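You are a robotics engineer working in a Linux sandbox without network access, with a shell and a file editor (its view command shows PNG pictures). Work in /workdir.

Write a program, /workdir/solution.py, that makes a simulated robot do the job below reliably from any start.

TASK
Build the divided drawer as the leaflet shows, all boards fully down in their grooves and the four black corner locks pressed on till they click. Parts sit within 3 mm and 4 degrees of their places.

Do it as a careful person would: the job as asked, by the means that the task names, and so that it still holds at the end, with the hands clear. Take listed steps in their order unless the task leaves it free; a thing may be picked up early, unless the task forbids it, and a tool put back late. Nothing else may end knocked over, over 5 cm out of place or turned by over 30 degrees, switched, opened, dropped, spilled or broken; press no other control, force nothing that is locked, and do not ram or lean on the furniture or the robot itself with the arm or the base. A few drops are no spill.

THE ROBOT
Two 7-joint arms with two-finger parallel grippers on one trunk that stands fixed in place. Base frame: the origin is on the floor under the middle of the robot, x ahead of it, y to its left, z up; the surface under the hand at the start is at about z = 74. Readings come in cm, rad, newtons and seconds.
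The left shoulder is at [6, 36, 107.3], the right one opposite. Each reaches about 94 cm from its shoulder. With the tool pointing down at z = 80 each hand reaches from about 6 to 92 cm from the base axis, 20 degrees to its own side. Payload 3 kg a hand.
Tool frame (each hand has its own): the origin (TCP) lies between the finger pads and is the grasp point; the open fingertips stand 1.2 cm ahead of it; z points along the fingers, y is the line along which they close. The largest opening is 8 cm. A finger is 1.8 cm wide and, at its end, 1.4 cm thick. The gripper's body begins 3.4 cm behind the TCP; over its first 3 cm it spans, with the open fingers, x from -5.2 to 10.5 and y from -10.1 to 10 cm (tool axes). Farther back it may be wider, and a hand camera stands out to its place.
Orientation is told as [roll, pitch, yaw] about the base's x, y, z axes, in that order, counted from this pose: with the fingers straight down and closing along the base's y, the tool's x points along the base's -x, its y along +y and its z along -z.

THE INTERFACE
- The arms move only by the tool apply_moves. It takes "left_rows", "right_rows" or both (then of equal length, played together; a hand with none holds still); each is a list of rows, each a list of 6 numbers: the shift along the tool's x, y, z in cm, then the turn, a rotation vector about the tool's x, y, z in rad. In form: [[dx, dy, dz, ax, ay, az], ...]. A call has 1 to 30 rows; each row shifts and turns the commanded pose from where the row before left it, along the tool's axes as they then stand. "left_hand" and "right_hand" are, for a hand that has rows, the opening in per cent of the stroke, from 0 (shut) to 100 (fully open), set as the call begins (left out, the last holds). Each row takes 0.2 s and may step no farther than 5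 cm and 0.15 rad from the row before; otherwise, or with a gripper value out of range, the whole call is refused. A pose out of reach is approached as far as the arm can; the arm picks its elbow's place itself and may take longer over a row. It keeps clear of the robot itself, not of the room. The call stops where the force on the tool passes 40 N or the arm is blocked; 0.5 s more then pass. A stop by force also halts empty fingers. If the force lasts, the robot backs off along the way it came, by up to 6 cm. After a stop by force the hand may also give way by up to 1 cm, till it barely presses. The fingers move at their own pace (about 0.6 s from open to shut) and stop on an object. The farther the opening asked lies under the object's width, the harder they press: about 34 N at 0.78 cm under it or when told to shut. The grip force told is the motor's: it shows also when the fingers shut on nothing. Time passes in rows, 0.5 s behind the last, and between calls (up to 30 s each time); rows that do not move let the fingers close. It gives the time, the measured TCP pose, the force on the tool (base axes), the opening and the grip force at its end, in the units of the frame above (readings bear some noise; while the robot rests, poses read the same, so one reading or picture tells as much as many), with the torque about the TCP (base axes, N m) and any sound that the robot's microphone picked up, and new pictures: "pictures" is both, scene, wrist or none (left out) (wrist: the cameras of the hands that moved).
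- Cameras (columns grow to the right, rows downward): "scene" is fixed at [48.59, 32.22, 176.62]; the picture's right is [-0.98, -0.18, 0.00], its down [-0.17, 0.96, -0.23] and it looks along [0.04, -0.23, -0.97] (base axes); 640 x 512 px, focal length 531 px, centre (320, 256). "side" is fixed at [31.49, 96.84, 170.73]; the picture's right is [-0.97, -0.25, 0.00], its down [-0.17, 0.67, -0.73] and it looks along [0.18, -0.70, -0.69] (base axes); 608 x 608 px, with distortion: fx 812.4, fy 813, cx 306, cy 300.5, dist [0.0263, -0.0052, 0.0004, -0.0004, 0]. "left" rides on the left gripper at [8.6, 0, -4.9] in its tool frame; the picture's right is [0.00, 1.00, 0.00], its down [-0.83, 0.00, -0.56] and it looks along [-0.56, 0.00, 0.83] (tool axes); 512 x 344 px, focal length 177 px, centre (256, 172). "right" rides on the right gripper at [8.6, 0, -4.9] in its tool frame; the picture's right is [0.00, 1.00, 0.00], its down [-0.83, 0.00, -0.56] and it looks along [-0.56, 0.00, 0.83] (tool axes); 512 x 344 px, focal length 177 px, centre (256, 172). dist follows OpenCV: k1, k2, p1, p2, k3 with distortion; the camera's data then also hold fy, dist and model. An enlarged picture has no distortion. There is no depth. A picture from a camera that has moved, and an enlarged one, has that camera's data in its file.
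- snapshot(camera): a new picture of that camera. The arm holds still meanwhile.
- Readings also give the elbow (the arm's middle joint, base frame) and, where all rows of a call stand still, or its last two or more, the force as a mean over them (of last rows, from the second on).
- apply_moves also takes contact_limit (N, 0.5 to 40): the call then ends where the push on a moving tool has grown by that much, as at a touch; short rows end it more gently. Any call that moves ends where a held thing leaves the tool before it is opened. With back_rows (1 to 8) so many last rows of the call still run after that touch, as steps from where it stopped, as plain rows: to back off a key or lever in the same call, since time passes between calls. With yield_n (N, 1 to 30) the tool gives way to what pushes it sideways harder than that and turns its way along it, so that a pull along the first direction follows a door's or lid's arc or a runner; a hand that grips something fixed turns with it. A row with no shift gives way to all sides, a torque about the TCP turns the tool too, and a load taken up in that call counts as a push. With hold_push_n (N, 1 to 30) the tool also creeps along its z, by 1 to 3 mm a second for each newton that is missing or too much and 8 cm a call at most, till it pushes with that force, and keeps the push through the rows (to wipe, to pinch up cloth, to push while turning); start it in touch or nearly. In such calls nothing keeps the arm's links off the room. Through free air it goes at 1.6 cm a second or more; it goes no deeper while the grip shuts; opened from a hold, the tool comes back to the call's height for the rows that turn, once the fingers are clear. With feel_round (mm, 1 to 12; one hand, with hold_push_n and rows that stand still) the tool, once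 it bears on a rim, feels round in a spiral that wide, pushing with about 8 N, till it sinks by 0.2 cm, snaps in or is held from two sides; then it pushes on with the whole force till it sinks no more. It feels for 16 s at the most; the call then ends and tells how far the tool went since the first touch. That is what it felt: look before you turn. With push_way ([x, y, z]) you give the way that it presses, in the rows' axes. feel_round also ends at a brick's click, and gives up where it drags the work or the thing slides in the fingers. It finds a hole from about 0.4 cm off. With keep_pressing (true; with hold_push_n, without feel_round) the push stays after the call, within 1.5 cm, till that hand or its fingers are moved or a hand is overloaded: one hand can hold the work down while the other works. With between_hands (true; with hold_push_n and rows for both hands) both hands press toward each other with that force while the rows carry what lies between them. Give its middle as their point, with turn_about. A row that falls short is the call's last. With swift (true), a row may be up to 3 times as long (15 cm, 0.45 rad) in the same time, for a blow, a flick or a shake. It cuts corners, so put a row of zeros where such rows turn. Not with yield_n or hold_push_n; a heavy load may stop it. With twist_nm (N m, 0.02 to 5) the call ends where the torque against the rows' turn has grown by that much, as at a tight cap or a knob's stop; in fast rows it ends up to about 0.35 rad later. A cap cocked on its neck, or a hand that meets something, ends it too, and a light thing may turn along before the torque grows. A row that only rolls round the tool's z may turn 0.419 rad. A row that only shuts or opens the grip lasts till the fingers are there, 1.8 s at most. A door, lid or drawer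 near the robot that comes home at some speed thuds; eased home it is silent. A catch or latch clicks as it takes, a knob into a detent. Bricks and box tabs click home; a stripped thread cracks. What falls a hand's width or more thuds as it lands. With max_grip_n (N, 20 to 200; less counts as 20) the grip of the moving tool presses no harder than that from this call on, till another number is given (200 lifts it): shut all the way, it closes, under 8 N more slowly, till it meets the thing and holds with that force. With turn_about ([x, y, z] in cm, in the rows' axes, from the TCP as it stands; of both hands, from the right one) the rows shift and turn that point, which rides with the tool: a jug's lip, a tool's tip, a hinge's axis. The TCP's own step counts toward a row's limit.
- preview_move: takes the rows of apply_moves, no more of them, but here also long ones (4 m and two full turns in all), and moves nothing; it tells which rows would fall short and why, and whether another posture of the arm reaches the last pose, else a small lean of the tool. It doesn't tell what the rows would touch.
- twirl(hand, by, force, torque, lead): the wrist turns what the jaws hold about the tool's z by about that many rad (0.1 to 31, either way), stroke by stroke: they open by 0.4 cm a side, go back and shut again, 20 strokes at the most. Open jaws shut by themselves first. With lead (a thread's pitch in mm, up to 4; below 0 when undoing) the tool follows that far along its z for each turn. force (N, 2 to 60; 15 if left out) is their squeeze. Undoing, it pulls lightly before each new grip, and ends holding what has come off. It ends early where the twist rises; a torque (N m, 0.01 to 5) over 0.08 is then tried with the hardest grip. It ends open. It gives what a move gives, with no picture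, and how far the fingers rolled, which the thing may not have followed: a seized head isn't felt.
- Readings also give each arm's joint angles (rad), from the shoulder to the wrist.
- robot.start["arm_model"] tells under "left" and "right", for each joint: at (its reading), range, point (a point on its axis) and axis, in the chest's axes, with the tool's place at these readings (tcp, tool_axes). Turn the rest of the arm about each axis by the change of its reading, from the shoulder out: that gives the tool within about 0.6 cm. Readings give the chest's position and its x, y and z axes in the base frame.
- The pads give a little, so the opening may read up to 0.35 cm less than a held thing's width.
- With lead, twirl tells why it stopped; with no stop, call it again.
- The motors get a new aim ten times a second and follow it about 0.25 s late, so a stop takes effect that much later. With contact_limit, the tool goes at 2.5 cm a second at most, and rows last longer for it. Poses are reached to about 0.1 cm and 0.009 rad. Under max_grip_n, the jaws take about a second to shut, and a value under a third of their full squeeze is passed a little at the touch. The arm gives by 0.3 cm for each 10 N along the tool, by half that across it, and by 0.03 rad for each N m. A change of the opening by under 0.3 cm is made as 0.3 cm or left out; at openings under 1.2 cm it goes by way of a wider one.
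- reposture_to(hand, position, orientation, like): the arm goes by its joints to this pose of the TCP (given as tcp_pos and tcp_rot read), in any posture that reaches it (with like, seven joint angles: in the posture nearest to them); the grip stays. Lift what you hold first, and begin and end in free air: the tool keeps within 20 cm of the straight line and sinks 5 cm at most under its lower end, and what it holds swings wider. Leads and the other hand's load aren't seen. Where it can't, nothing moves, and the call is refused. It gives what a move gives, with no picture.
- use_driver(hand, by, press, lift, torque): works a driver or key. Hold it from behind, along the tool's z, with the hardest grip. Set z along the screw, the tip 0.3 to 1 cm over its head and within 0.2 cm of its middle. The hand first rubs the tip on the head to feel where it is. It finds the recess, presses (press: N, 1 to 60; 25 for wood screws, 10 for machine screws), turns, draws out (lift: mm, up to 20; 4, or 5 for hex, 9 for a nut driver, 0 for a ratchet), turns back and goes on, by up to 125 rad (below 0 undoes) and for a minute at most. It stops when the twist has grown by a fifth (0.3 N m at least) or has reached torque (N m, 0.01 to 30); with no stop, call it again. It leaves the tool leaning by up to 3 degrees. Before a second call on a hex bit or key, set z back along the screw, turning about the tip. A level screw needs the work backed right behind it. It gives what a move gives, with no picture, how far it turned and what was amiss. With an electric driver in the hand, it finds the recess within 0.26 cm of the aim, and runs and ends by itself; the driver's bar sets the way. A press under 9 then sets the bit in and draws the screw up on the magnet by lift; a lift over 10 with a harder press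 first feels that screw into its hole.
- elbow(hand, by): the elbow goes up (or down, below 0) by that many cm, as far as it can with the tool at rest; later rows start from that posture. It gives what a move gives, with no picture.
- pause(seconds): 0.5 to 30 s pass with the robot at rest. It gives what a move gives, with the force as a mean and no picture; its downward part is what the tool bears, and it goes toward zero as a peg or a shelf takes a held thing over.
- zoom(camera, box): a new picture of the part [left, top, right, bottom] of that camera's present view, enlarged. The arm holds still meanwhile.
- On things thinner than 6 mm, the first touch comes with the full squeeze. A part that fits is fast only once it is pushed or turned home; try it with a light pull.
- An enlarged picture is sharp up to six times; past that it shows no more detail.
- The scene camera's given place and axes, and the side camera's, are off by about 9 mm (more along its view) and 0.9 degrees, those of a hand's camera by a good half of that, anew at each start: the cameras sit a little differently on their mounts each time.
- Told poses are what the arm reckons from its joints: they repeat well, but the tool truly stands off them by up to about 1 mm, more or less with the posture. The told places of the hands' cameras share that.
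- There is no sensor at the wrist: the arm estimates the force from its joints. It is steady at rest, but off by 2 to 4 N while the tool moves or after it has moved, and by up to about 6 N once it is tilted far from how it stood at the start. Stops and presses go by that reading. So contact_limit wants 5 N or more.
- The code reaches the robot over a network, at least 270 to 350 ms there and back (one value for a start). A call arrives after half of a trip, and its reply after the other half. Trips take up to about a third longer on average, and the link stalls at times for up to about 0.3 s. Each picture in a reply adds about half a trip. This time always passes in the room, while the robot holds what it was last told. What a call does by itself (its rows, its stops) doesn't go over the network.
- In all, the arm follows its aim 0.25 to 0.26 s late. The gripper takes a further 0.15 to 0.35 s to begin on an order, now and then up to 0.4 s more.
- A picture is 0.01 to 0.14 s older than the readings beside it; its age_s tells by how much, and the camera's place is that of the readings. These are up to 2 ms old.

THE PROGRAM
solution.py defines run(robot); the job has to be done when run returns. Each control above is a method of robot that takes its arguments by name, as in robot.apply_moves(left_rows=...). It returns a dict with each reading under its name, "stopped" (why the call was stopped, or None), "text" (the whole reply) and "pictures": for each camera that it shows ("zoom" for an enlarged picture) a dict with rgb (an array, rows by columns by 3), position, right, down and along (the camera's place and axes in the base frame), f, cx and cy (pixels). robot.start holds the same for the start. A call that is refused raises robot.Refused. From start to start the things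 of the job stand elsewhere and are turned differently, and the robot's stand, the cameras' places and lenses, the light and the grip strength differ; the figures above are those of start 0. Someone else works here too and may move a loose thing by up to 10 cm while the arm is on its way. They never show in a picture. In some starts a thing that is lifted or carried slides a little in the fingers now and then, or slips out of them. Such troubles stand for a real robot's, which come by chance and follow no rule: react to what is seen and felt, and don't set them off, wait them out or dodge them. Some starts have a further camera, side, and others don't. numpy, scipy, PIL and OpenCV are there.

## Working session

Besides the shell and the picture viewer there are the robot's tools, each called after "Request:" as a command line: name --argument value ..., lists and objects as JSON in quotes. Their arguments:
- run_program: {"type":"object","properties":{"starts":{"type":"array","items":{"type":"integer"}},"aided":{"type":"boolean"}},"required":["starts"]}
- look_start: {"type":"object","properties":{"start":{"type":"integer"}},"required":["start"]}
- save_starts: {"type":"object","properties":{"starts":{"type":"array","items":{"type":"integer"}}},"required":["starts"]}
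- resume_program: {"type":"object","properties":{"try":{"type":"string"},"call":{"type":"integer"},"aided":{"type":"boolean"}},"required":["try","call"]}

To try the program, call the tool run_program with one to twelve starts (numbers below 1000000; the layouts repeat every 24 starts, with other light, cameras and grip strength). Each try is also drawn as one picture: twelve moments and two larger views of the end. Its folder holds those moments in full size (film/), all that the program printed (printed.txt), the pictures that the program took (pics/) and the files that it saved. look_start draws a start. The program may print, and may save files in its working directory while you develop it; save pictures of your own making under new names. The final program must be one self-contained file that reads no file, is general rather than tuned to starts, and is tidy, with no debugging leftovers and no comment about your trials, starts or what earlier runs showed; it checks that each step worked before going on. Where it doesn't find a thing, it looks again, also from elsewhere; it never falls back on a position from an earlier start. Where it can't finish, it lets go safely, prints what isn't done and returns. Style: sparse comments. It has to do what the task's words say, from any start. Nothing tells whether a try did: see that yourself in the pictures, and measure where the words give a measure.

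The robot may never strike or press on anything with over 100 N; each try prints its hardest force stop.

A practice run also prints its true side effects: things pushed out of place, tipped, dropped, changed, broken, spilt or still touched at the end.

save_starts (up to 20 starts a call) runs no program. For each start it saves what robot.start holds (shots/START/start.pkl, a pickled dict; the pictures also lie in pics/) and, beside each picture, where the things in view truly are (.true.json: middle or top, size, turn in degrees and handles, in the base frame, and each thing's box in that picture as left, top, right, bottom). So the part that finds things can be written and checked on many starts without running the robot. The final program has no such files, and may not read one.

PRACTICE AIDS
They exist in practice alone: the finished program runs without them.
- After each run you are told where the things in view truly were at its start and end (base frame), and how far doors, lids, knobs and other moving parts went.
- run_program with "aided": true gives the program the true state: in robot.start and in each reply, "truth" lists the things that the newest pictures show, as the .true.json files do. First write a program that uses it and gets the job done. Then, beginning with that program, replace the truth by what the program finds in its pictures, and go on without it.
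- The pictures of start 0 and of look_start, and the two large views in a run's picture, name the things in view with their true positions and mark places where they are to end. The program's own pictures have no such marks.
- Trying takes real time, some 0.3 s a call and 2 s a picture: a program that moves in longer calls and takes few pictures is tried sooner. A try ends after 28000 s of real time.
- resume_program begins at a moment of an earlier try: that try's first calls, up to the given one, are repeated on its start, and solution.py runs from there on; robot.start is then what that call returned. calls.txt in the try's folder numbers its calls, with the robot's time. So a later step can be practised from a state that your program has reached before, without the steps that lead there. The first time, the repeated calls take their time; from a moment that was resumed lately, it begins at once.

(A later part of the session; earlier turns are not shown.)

```bash
cd /workdir && sed -n '175,523p' src/g_fallen.py
```

```text
        for part in holder.parts:
            if np.linalg.norm(((holder.T @ part[1])[:3, 3] - centre)[:2]) < 24:
                T = knocked(views, holder, part, bench.stands(holder) + bench.fallen)
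                if T is not None:
                    holder.remove(part)
                    bench.fallen.append(Fallen(part[0], T, holder, part[1]))


def seek_board(bench, kind, last, seats):
    """Finds a board that got lost. Returns its pose."""
    for arm in bench.arms:
        if not arm.parked:
            arm.lower(-5, 2.0)
    views, score, T = [], -np.inf, last
    for radius, arm in zip((12, 16, 24), sorted(bench.arms, key=lambda a: a.parked) + [None]):
        if arm is None:
            views.append(zoom(bench.robot, bench.clear_scene(), last[:3, 3] + [(-30, -30, 0), (30, 30, 0), (30, -30, 0), (-30, 30, 0)], 3))
        else:
            views += views_about(bench, arm, last)
        if len(views) < 3:
            continue
        review(bench, views, last[:3, 3])
        slots = [h.T @ planar(0, y, SHELF, end) for h, (row, _, _) in zip(bench.holders, HOLDERS) for k, y in row if k is kind for end in (0, np.pi)]
        guesses = [G for G in slots + [bench.drawer.T @ seat for seat in seats] if apart(raised(G, 4), last, board_ends(kind)) < 12]
        score, T = fallen_pose(views, kind, bench.stands() + bench.fallen, bench.leaflets, last, guesses, radius)
        if score > 22:
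            break
    if score < 5:
        raise Trouble(f"the {kind.name} isn't to be seen")
    return T


# ---------------------------------------------------------------- taking up a board that fell

Hold = namedtuple("Hold", "cost side T")


def any_holds(kind):
    """Holds that don't lead straight to the seat, from any of a board's four sides."""
    for side, end, offset, tilt in itertools.product(range(4), (0, np.pi), np.arange(0, kind.length / 2 - 0.8, 1.5), (0, -0.25, 0.25, 0.5)):
        surface = (kind.height + (kind.thickness if side % 2 else kind.height)) / 2
        for rank, reach in enumerate((1.6, 1.0, 0.48) if side % 2 else (2.7, 1.8, 1.1)):
            cost = (9 + 6 * (side == 2) + 0.25 * abs(offset - 6) + 0.4 * kind.thickness * max(0, offset - 6) + 2 * abs(tilt)
                    + rank * (0.3 + kind.thickness))
            yield Hold(cost, side, rolled(side * np.pi / 2, kind.height / 2) @ board_hold(end, offset, surface + 1.2 - reach, tilt))


def seating_holds(bench, arm, kind, seats):
    """The holds with which this arm can seat a board."""
    holds = [Hold(cost + min(seating(bench, arm, kind, bench.drawer.T @ seat @ T) for seat in seats), 0, T)
             for cost, T in board_holds(kind)]
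    return [hold for hold in holds if np.isfinite(hold.cost)]


class Rescue:
    """A way to take up a fallen board. With some lean, the tool comes down more upright than the board."""

    def __init__(self, arm, board, cost, side, hold, lean):
        kind = board.kind
        self.arm, self.board, self.opening = arm, board, None
        self.width = kind.height if side % 2 else kind.thickness
        self.enter = pose(turn([lean, 0, 0]) @ hold[:3, :3], hold[:3, 3]) @ planar(0, 0, side % 2 * abs(np.sin(lean)) * kind.height / 2)
        self.leave = self.enter if side % 2 else rolled(lean, kind.height * side / 2) @ hold
        self.hold = self.enter if side % 2 else hold
        self.way_out = UP if side % 2 else (board.T @ self.leave @ inv(hold))[:3, 2] * (1 - side)
        T = board.T @ self.enter
        self.cost = np.inf
        if T[2, 2] < -0.6:
            self.cost = (cost + (3 + 5 * (side % 2)) * abs(lean) + 5 * (1 + T[2, 2]) + 0.5 * arm.parked + 3 * bool(board.holder)
                         + arm.strain(T, T @ planar(0, 0, -6), raised(T, 8)))

    def weigh_room(self, bench):
        rest, T = bench.things(self.board), self.board.T @ self.enter
        near = rest + [self.board, Body(TRUNK, np.eye(4))]
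        beside, self.opening = max((round(min(0.3, clearance(apply(T, fingers(self.width + room).skin()), near)), 2), self.width + room)
                                   for room in (0.8, 1.3, 1.8))
        if beside > 0.03:
            beside = min(beside, clearance(apply(T @ planar(0, 0, -1.5), fingers(self.opening).skin()), near))
        above = 0 if beside <= 0.03 else min(self.arm.room(P, PALM.skin(), rest) for P in (T, self.board.T @ self.leave))
        self.cost += 10 * max(0, 0.3 - beside) + 8 * max(0, 0.6 - above) if above > 0.15 else np.inf


def easiest_rescue(bench, boards, holds, limit=np.inf):
    return cheapest(bench, (Rescue(arm, board, cost, side, hold, lean) for arm in bench.arms for cost, side, hold in holds[arm]
                            for board in boards if cost < limit and board.T[2] @ hold[:, 2] < -0.3
                            for lean in (0, -0.3, 0.3, -0.55, 0.55)), limit)


class Drag:
    """A way to shift a board with the shut fingertips, which press on its face or push at its end."""

    def __init__(self, cost, arm, board, spots, yaw, tilt, presses):
        self.arm, self.board, self.presses = arm, board, presses
        self.way = [tool_pose(spot, yaw, tilt) @ planar(0.9 * np.sign(tilt), 0, -1.2) for spot in spots]
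        self.cost = cost + 2 * abs(tilt) + 0.5 * arm.parked + arm.strain(*self.way, raised(self.way[0], 8))

    def weigh_room(self, bench):
        rest, way = bench.things(self.board), self.arm.steps(self.way, 2.0)
        beside = clearance(np.concatenate([apply(T, fingers(0).skin()) for T in way]), rest)
        above = 0 if beside < 0.1 else min(self.arm.room(T, PALM.skin(), rest) for T in way[::2] + way[-1:])
        self.cost += 2 * max(0, 0.6 - beside) + 4 * max(0, 0.6 - above) if above > 0.1 else np.inf


def drags(bench, board):
    """Poses to which a board can be shifted, each with the ways to do it."""
    kind, (along, normal, upward) = board.kind, board.T[:3, :3].T
    across, flat = unit(np.cross(UP, along)), abs(normal[2]) > 0.94
    middle, skin = apply(board.T, (0, 0, kind.height / 2)), apply(raised(board.T, 0.15), kind.whole.skin())
    hands = list(itertools.product(bench.arms, heading(board.T) + np.arange(4) * np.pi / 2, (0, 0.2, -0.2, 0.4, -0.4)))
    shifts = [(0, by) for by in (-3.5, 3.5, -6, 6, -9, 9)]
    if flat:
        shifts += [(by, 0) for by in (-1.5, 1.5, -3, 3)] + list(itertools.product((-1.5, 1.5), (-6, 6, -9, 9)))
    for aside, ahead in shifts:
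        way = np.array([0 * along, across * aside, across * aside + along * ahead])
        passed = np.concatenate([skin + way[1] + along * ahead * share for share in (0.3, 0.6, 1)])
        if clearance(passed, [t for t in bench.things(board) if t not in bench.holders]) < -0.2:
            continue
        cost = 0.15 * (abs(aside) + abs(ahead)) + 3 * (clearance(passed, bench.holders) < -0.2)
        spots = [(cost + 1 + 0.1 * abs(x) + abs(y), middle + UP * kind.thickness / 2 + along * x + across * y + way, True)
                 for x in ((-1, 0, 1) if aside else span(9, 3)) for y in (0, -0.8, 0.8) if flat]
        for y, sunk in itertools.product(span(kind.height / 2 - 0.4, 0.9), (0.8, 0)) if not aside else ():
            end = middle + upward * y - np.sign(ahead) * along * (kind.length / 2 + 1.9)
            end[2] = max(TABLE + 0.15, end[2] - kind.thickness / 2 - sunk)
            spots.append((cost + 0.4 * abs(y) + 0.5 * (not sunk), [end, end + along * (ahead + 0.5 * np.sign(ahead))], False))
        yield shifted(board.T, way[2]), [Drag(extra, arm, board, path, yaw, tilt, presses)
                                         for extra, path, presses in spots for arm, yaw, tilt in hands]


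def easiest_drag(bench, boards, holds, limit):
    """The drag after which a board is easiest to take up or, failing that, has an end freest; within a limit of cost."""
    best = None
    for board in boards:
        here = board.T
        for goal, ways in list(drags(bench, board)):
            drag = cheapest(bench, ways, min(limit, 12))
            if drag is None:
                continue
            board.T = goal
            rescue = easiest_rescue(bench, [board], holds, limit - drag.cost)
            board.T = here
            ends = apply(levelled(goal, TABLE + 5), board_ends(board.kind))
            free = max(clearance([end], bench.things(board)) for end in ends)
            cost = drag.cost + (rescue.cost if rescue else 50 - 2 * free)
            if cost < limit:
                best, limit = drag, cost
    return best


def drag_board(bench, drag):
    arm, board, start = drag.arm, drag.board, drag.way[0]
    bench.ready(arm)
    bench.travel(arm, raised(start, 3), 0)
    arm.align(raised(start, 3), np.eye(4), 0, (0.15, 0.15))
    touches = arm.lower(arm.T[2, 3] - start[2, 3] + 0.5 * drag.presses, 0.4, guard=6)
    if arm.T[2, 3] < start[2, 3] + 0.4:
        if touches:
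            arm.lower(0.12 if drag.presses else -0.25, 0.25)
        arm.move(*(shifted(arm.T, (T - start)[:3, 3]) for T in drag.way[1:]), step=0.4, guard=16)
    arm.shunned.append(start)
    bench.fallen.remove(board)
    raise Lost(board.kind, shifted(board.T, (arm.T - start)[:3, 3] * (1, 1, 0)))


def take_fallen(bench, rescue):
    arm, board, kind = rescue.arm, rescue.board, rescue.board.kind
    for hand in sorted(bench.arms, key=lambda a: a is arm):
        if not hand.lens.quality:
            bench.ready(hand)
    bench.travel(arm, board.T @ rescue.enter @ planar(0, 0, -6), rescue.opening)
    bench.fallen.remove(board)
    seen = Body(kind.whole, board.T, [0.2, 0.1, 0.1, 0.02, 0.005, 0.005])
    if fit([arm.look()], [seen], bench.things()) < 0.35 * arm.lens.quality:
        raise Lost(kind, board.T)
    grasp = seen.T @ rescue.enter
    arm.move(grasp @ planar(0, 0, -2.5), step=1.5)
    arm.align(grasp @ planar(0, 0, -2.5), np.eye(4), 8, (0.15, 0.15))
    if arm.move(grasp @ planar(0, 0, 0.2), step=0.4, guard=7):
        arm.move(arm.T @ planar(0, 0, -0.08))
    if apart(arm.T, grasp, (0, 0, 0)) < 0.6:
        hold = inv(seen.T) @ arm.T
        if rescue.leave is not rescue.enter:
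            arm.move(arm.T @ inv(rescue.enter) @ rescue.leave, step=0.5, guard=12)
        arm.move(opening=0)
        if -0.45 < arm.gap - rescue.width < 0.6:
            arm.load = Load(kind, inv(pose(rescue.hold[:3, :3], hold[:3, 3])), arm.T)
            arm.move(shifted(arm.T, 3 * rescue.way_out), step=0.6, guard=25)
            return
        arm.release(rescue.opening)
    arm.shunned.append(grasp)
    arm.move(arm.T @ planar(0, 0, -4), step=1.5)
    raise Lost(kind, board.T)


class Handover:
    """A board's pose in the air, and the hold by which the other hand takes it there."""

    def __init__(self, cost, giver, taker, T, side, hold):
        self.giver, self.taker, self.T, self.hold = giver, taker, T, hold
        self.give, self.take = T @ inv(giver.load.T), T @ hold
        self.width = giver.load.kind.height if side % 2 else giver.load.kind.thickness
        self.opening, self.cost = min(self.width + 3, Arm.STROKE), np.inf
        spread = giver.sign * (self.give - self.take)[1] @ (0, 0, -Arm.WRIST_BACK, 1)
        if self.take[2, 2] < -0.6 and spread > 8:
            self.cost = cost + taker.strain(self.take, self.take @ planar(0, 0, -8)) + 0.1 * max(0, 30 - spread)

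    def weigh_room(self, bench):
        tall = self.giver.bodies(self.give) + bench.leaflets
        room = self.taker.room(self.take, self.taker.skin(self.opening), tall)
        room = min(room, self.giver.room(self.give, self.giver.skin(), bench.leaflets))
        self.cost += 2 * max(0, 3.5 - room) if room > 1.5 else np.inf


def beside_hand(giver, holds):
    """Those of the holds that the giver's hand leaves free."""
    kind, given = giver.load.kind, inv(giver.load.T)
    skin = np.r_[PALM.skin(), fingers(kind.thickness + 3).skin()]
    return (hold for hold in holds if hold.side != 2 and abs(hold.T[0, 3] - given[0, 3]) > 7
            and clearance(apply(hold.T, skin), [Body(PALM, given)]) > 1.5)


def handover_places(bench, giver):
    """Poses in the air at which the giver can offer its board, as (cost, pose)."""
    kind, given, places = giver.load.kind, inv(giver.load.T), []
    for x, y, yaw, roll in itertools.product((0, -9), span(42, 14), np.arange(12) * np.pi / 6, np.arange(8) * np.pi / 4):
        middle = apply(bench.drawer.level(), (x, y, bench.cruise() - TABLE + 6.5 - kind.height / 2))
        T = planar(*middle, yaw) @ rolled(roll, kind.height / 2)
        if (T @ given)[2, 2] < -0.6:
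            places.append((giver.strain(T @ given, T @ given @ planar(0, 0, -8)) + 0.05 * abs(y) + 0.15 * abs(x), T))
    return [place for place in places if np.isfinite(place[0])]


def easiest_handover(bench, giver, taker, holds, places=None):
    holds = list(itertools.islice(beside_hand(giver, sorted(holds, key=lambda h: h.cost)), 40))
    if holds and places is None:
        places = handover_places(bench, giver)
    return cheapest(bench, (Handover(first + second, giver, taker, T, side, hold)
                            for second, side, hold in holds for first, T in places))


def next_handover(bench, giver, taker, seats):
    """A handover to a hold for seating, or to one from which there is such a handover, or else to one far out."""
    kind, places, spare = giver.load.kind, handover_places(bench, giver), None
    plan = easiest_handover(bench, giver, taker, seating_holds(bench, taker, kind, seats), places)
    if plan is not None:
        return plan
    back = seating_holds(bench, giver, kind, seats)
    holds = sorted(any_holds(kind), key=lambda h: h.cost + 3 * (h.side % 2) - 0.7 * abs(apply(h.T, (0, 0, -Arm.WRIST_BACK))[0]))
    for hold in itertools.islice(beside_hand(giver, holds), 150):
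        plan = easiest_handover(bench, giver, taker, [hold], places)
        if plan is not None:
            later = copy.copy(taker)
            later.load, later.gap = Load(kind, inv(plan.hold), None), plan.width
            if not back or easiest_handover(bench, later, giver, back):
                return plan
            spare = spare or plan
    return spare


def hand_over(bench, plan):
    """Passes the board to the other hand, if it sits in the fingers as known."""
    giver, taker, load = plan.giver, plan.taker, plan.giver.load
    bench.travel(giver, plan.give)
    bench.wake(taker)
    ready = plan.take @ planar(0, 0, -6)
    way = bench.route(taker, taker.T, ready @ planar(0, 0, -4), taker.skin(plan.opening))[1]
    if not taker.reaches(*way, plan.take) or taker.move(*way, ready, opening=plan.opening):
        taker.shunned.append(plan.take)
        return
    views, found = [taker.look()], []
    frames = [giver.T @ twist([0, 0, 0, 0, angle, 0]) @ load.T for angle in span(0.6, 0.02)]
    for guess in [giver.T @ load.T] + search(views, load.kind.whole, frames, ([0], [0], [0]), 0.3, 2):
        body = Body(load.kind.whole, guess, [0.3, 0.2, 0.2, 0.06, 0.03, 0.03])
        found.append((fit(views, [body], giver.bodies(giver.T)) - 0.02 * apart(guess, plan.T, board_ends(load.kind)), body.T))
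    score, T = max(found, key=lambda f: f[0])
    if score > 0.4 * taker.lens.quality:
        load.T = inv(giver.T) @ T
    take = giver.T @ load.T @ plan.hold
    if apart(take, plan.take, (0, 0, 0)) > 2:
        return
    stopped = taker.move(take @ planar(0, 0, -3), take, step=0.6, guard=8)
    if not stopped:
        taker.move(opening=0)
    giver.move()
    if stopped or not -0.45 < taker.gap - plan.width < 0.6:
        taker.release(plan.opening)
        taker.move(ready, step=1.5)
        taker.shunned.append(plan.take)
        return
    taker.load = Load(load.kind, inv(plan.hold), taker.T)
    giver.release(min(giver.gap + 2.5, Arm.STROKE))
    giver.move(giver.T @ planar(0, 0, -10), step=2.0)


def fetch_fallen(bench, kind, seats):
    """Takes up a fallen board and passes it on till a hand can seat it. Returns that hand."""
    with_room(bench, lambda: min((hold for arm in bench.arms for hold in seating_holds(bench, arm, kind, seats)),
                                 key=lambda hold: hold.cost, default=None), 5)
    boards = [board for board in bench.fallen if board.kind is kind]
    holds = {arm: [*seating_holds(bench, arm, kind, seats), *any_holds(kind)] for arm in bench.arms}
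    rescue = easiest_rescue(bench, boards, holds)
    if rescue is None or rescue.cost > 16:
        drag = easiest_drag(bench, boards, holds, rescue.cost - 2 if rescue else np.inf)
        if drag is not None:
            drag_board(bench, drag)
    if rescue is None:
        raise Trouble(f"no hand can take up the fallen {kind.name}")
    take_fallen(bench, rescue)
    for _ in range(6):
        giver, taker = sorted(bench.arms, key=lambda arm: arm.load is None)
        hold = inv(giver.load.T)
        if (any(apart(hold, usual, np.eye(3) * 3) < 0.75 for _, usual in board_holds(kind))
                and any(np.isfinite(seating(bench, giver, kind, bench.drawer.T @ seat @ hold)) for seat in seats)):
            return giver
        plan = next_handover(bench, giver, taker, seats)
        if plan is None:
            break
        hand_over(bench, plan)
    raise Trouble(f"the fallen {kind.name} can't be turned upright")


def build(bench, kind, seat):
    drawer, seats = bench.drawer, [seat, seat @ planar(0, 0, 0, np.pi)][:1 + kind.reversible]
    lost = None
    for _ in range(12):
        try:
            if lost is not None:
                T, lost = seek_board(bench, kind, lost, seats), None
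                if any(is_down(kind, inv(drawer.T @ place) @ T) for place in seats):
                    return drawer.add(kind, seat)
                bench.fallen.append(Fallen(kind, T))
            fallen = any(board.kind is kind for board in bench.fallen)
            arm = (fetch_fallen if fallen else fetch_board)(bench, kind, seats)
            if arm is not None:
                place = min(seats, key=lambda T: seating(bench, arm, kind, drawer.T @ T @ inv(arm.load.T)))
                insert_board(bench, arm, place, fallen)
                inspect_board(bench, arm, kind, place)
                return drawer.add(kind, seat)
        except Lost as loss:
            lost = loss.T
        except Stuck:
            for arm in bench.arms:
                if arm.load:
                    lost = put_back(bench, arm)
    raise Trouble(f"the {kind.name} doesn't get fully down")


DEBUG = []
```

```bash
cd /workdir && cat dev/ed.py; sed -n '1,175p' src/g_fallen.py | grep -n "^def \|^class \|DEBUG"; sed -n '/^def review/,/^def seek_board/p' src/g_fallen.py; cat dev/lockoff.py; cat dev/plan.py | head -50
```

```text
def sub(p,a,b,n=1):
    p='/workdir/'+p; s=open(p).read(); assert s.count(a)>=1,(p,a); open(p,'w').write(s.replace(a,b) if n==0 else s.replace(a,b,n))
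def cut(p,a,z,b):
    p='/workdir/'+p; s=open(p).read(); i=s.index(a); j=s.index(z,i) if z else len(s); open(p,'w').write(s[:i]+b+s[j:])
3:class Fallen(Body):
11:class Clue:
65:def distinct(scores, places, gap, count):
74:def long_edges(clues, kind, centre, along, radius):
91:def sections(clues, kind, points, directions):
113:def fallen_pose(views, kind, known, screens, last, guesses, radius):
130:            DEBUG.append((score, room, body.T, guess))
135:def knocked(views, holder, part, others):
148:def views_about(bench, arm, T):
160:def review(bench, views, centre):
def review(bench, views, centre):
    """Sees where the stands near a place are now, and which of their boards were knocked."""
    for board in list(bench.fallen):
        if board.holder and np.linalg.norm((board.T[:3, 3] - centre)[:2]) < 22:
            bench.fallen.remove(board)
            board.holder.add(board.kind, board.slot)
    for stand in bench.stands():
        if np.linalg.norm((stand.T[:3, 3] - centre)[:2]) < 30:
            score, T = home_in(views, stand.shape, stand.T, bench.stands(stand) + bench.fallen, within=0.6)
            if score < 0.55:
                score, T = max([(score + 0.05, T)] + locate(views[1:3], stand.shape, stand.T, (11, 11), 0.5, bench.stands(stand), count=2),
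                               key=lambda f: f[0])
            if score > 0.3:
                stand.T = T
    for holder in bench.holders:
        for part in holder.parts:
            if np.linalg.norm(((holder.T @ part[1])[:3, 3] - centre)[:2]) < 24:
                T = knocked(views, holder, part, bench.stands(holder) + bench.fallen)
                if T is not None:
                    holder.remove(part)
                    bench.fallen.append(Fallen(part[0], T, holder, part[1]))


def seek_board(bench, kind, last, seats):

# ======================= deliberate offsets of the lock
import random
SEATS[:] = SEATS[:1]
_RND = random.Random(3); _OFF = {}
def gauge_lock(load, views):
    if load not in _OFF:
        a, r = _RND.uniform(0, 6.28), (0.15, 0.25, 0.35, 0.5)[len(_OFF) % 4]; _OFF[load] = 1; _p('OFFSET', r, round(a, 1))
        return load.T @ planar(r * np.cos(a), r * np.sin(a))
    return load.T
_wrap(Arm, 'move', lambda r, p, s, *a, **k: 'feel_round' in k and _p('feel', r, [l for l in _LAST[0]['text'].splitlines() if 'felt' in l or 'feel' in l or 'heard' in l or 'sank' in l]))
MAIN=False; exec(open("/workdir/dev/t11.py").read())
MAIN="plan.py" in sys.argv[0]
LF=pickle.load(open('dev/lf.pkl','rb'))
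def world(s):
    r=O(); r.start=pickle.load(open(f'shots/{s}/start.pkl','rb')); b=Bench(r); b.drawer.T=true_world(s)[0]; holders(b,s); D=b.drawer.T; b.drawer.home=D.copy()
    for h,y in zip(b.holders,(25,-25)):
        if h.T is None: h.T=D@planar(0,y)
    b.leaflets=[Body(LEAFLET,levelled(LF[s][1][0],74) if LF[s][1] else D@planar(32,0))]
    T=layout(s)[2]
    b.true_locks=[Body(LOCK.shape,planar(*t['centre'][:2],74)) for t in T if t['name']=='corner lock']
    b.valves=np.array([apply(D,(x+dx,y+dy,z)) for x in (10.5,18) for y in (-42,-48) for dx in (-1.3,0,1.3) for dy in (-1.7,0,1.7) for z in (1,3,5)])
    for a in b.arms: a.lens.quality=.7; a.parked=True
    return b
def clutter(bench,pictures,centre): return bench.valves
def free_spots(bench, pictures):
    spots=[]
    for x, y in itertools.product(span(20, 2), span(22, 2)):
        patch = apply(bench.drawer.T, [(x + dx, y + dy, 0.05) for dx in span(2.5, 1.25) for dy in span(2.5, 1.25)])
        if clearance(patch + UP * 0.3, bench.things()) > 0.3: spots.append(np.r_[patch[:, :2].mean(0), TABLE])
    return spots
def use(b,arm):
    for a in b.arms: a.parked=a is not arm
out=[]
def slide_drawer(b,pull):
    out.append(f'SLIDE{pull}'); b.drawer.T=b.drawer.home@planar(-pull,0)
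if MAIN:
  for s in eval(sys.argv[1]):
    b=world(s); out=[]; t0=time.time()
    for kind,seat in SEATS:
        sources = [(holder, board) for holder in b.holders for board in holder.parts if board[0] is kind]
        seats = [seat, seat @ planar(0, 0, 0, np.pi)][:1 + kind.reversible]
        c = with_room(b, lambda: easiest_carry(b, sources, [b.drawer.T @ T for T in seats]), 6)
        if c:
            use(b,c.arm); hold=c.hold; holder,board=c.stand,c.board
            off=-hold[0,3]*np.sign(-hold[0,0]); 
            out.append(f"{c.arm.side[0]}{off:.1f}/{np.arcsin(abs(hold[2,0]))*np.sign(hold[2,0]):.2f}({min(c.arm.slack(c.pick),c.arm.slack(c.put)):.0f})")
        else:
            out.append('FAIL-'+kind.name); holder,board=sources[0]
        holder.remove(board); b.drawer.add(kind,seat)
    print(s,' '.join(out)); b.drawer.T=b.drawer.home.copy()
    b.locks=list(b.true_locks); studs=list(STUDS); out=[]
    for _ in range(8):
        if not studs: break
        f=with_room(b,lambda: easiest_fetch(b,[],studs),EASY_FETCH)
        if f is None: out.append('FAIL %s %s'%([apply(inv(b.drawer.T),l.T[:3,3])[:2].round().tolist() for l in b.locks],studs)); break
        arm,lock,grasp,stud,put=f.arm,f.lock,f.grasp,f.stud,f.put
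        use(b,arm); b.locks.remove(lock)
        out.append(f"{arm.side[0]}{apply(inv(b.drawer.T),lock.T[:3,3])[:2].round().astype(int).tolist()}>{'relay' if stud is None else STUDS.index(stud)} t{np.arcsin(grasp[2,0]):.2f}({arm.slack(grasp):.1f},{arm.slack(put):.1f}) c{f.cost:.0f}")
        if stud is None: b.locks.append(Body(LOCK.shape,levelled(put@inv(grasp)@lock.T,74)))
        else: studs.remove(stud); b.drawer.add(LOCK,planar(*stud,RIM))
```

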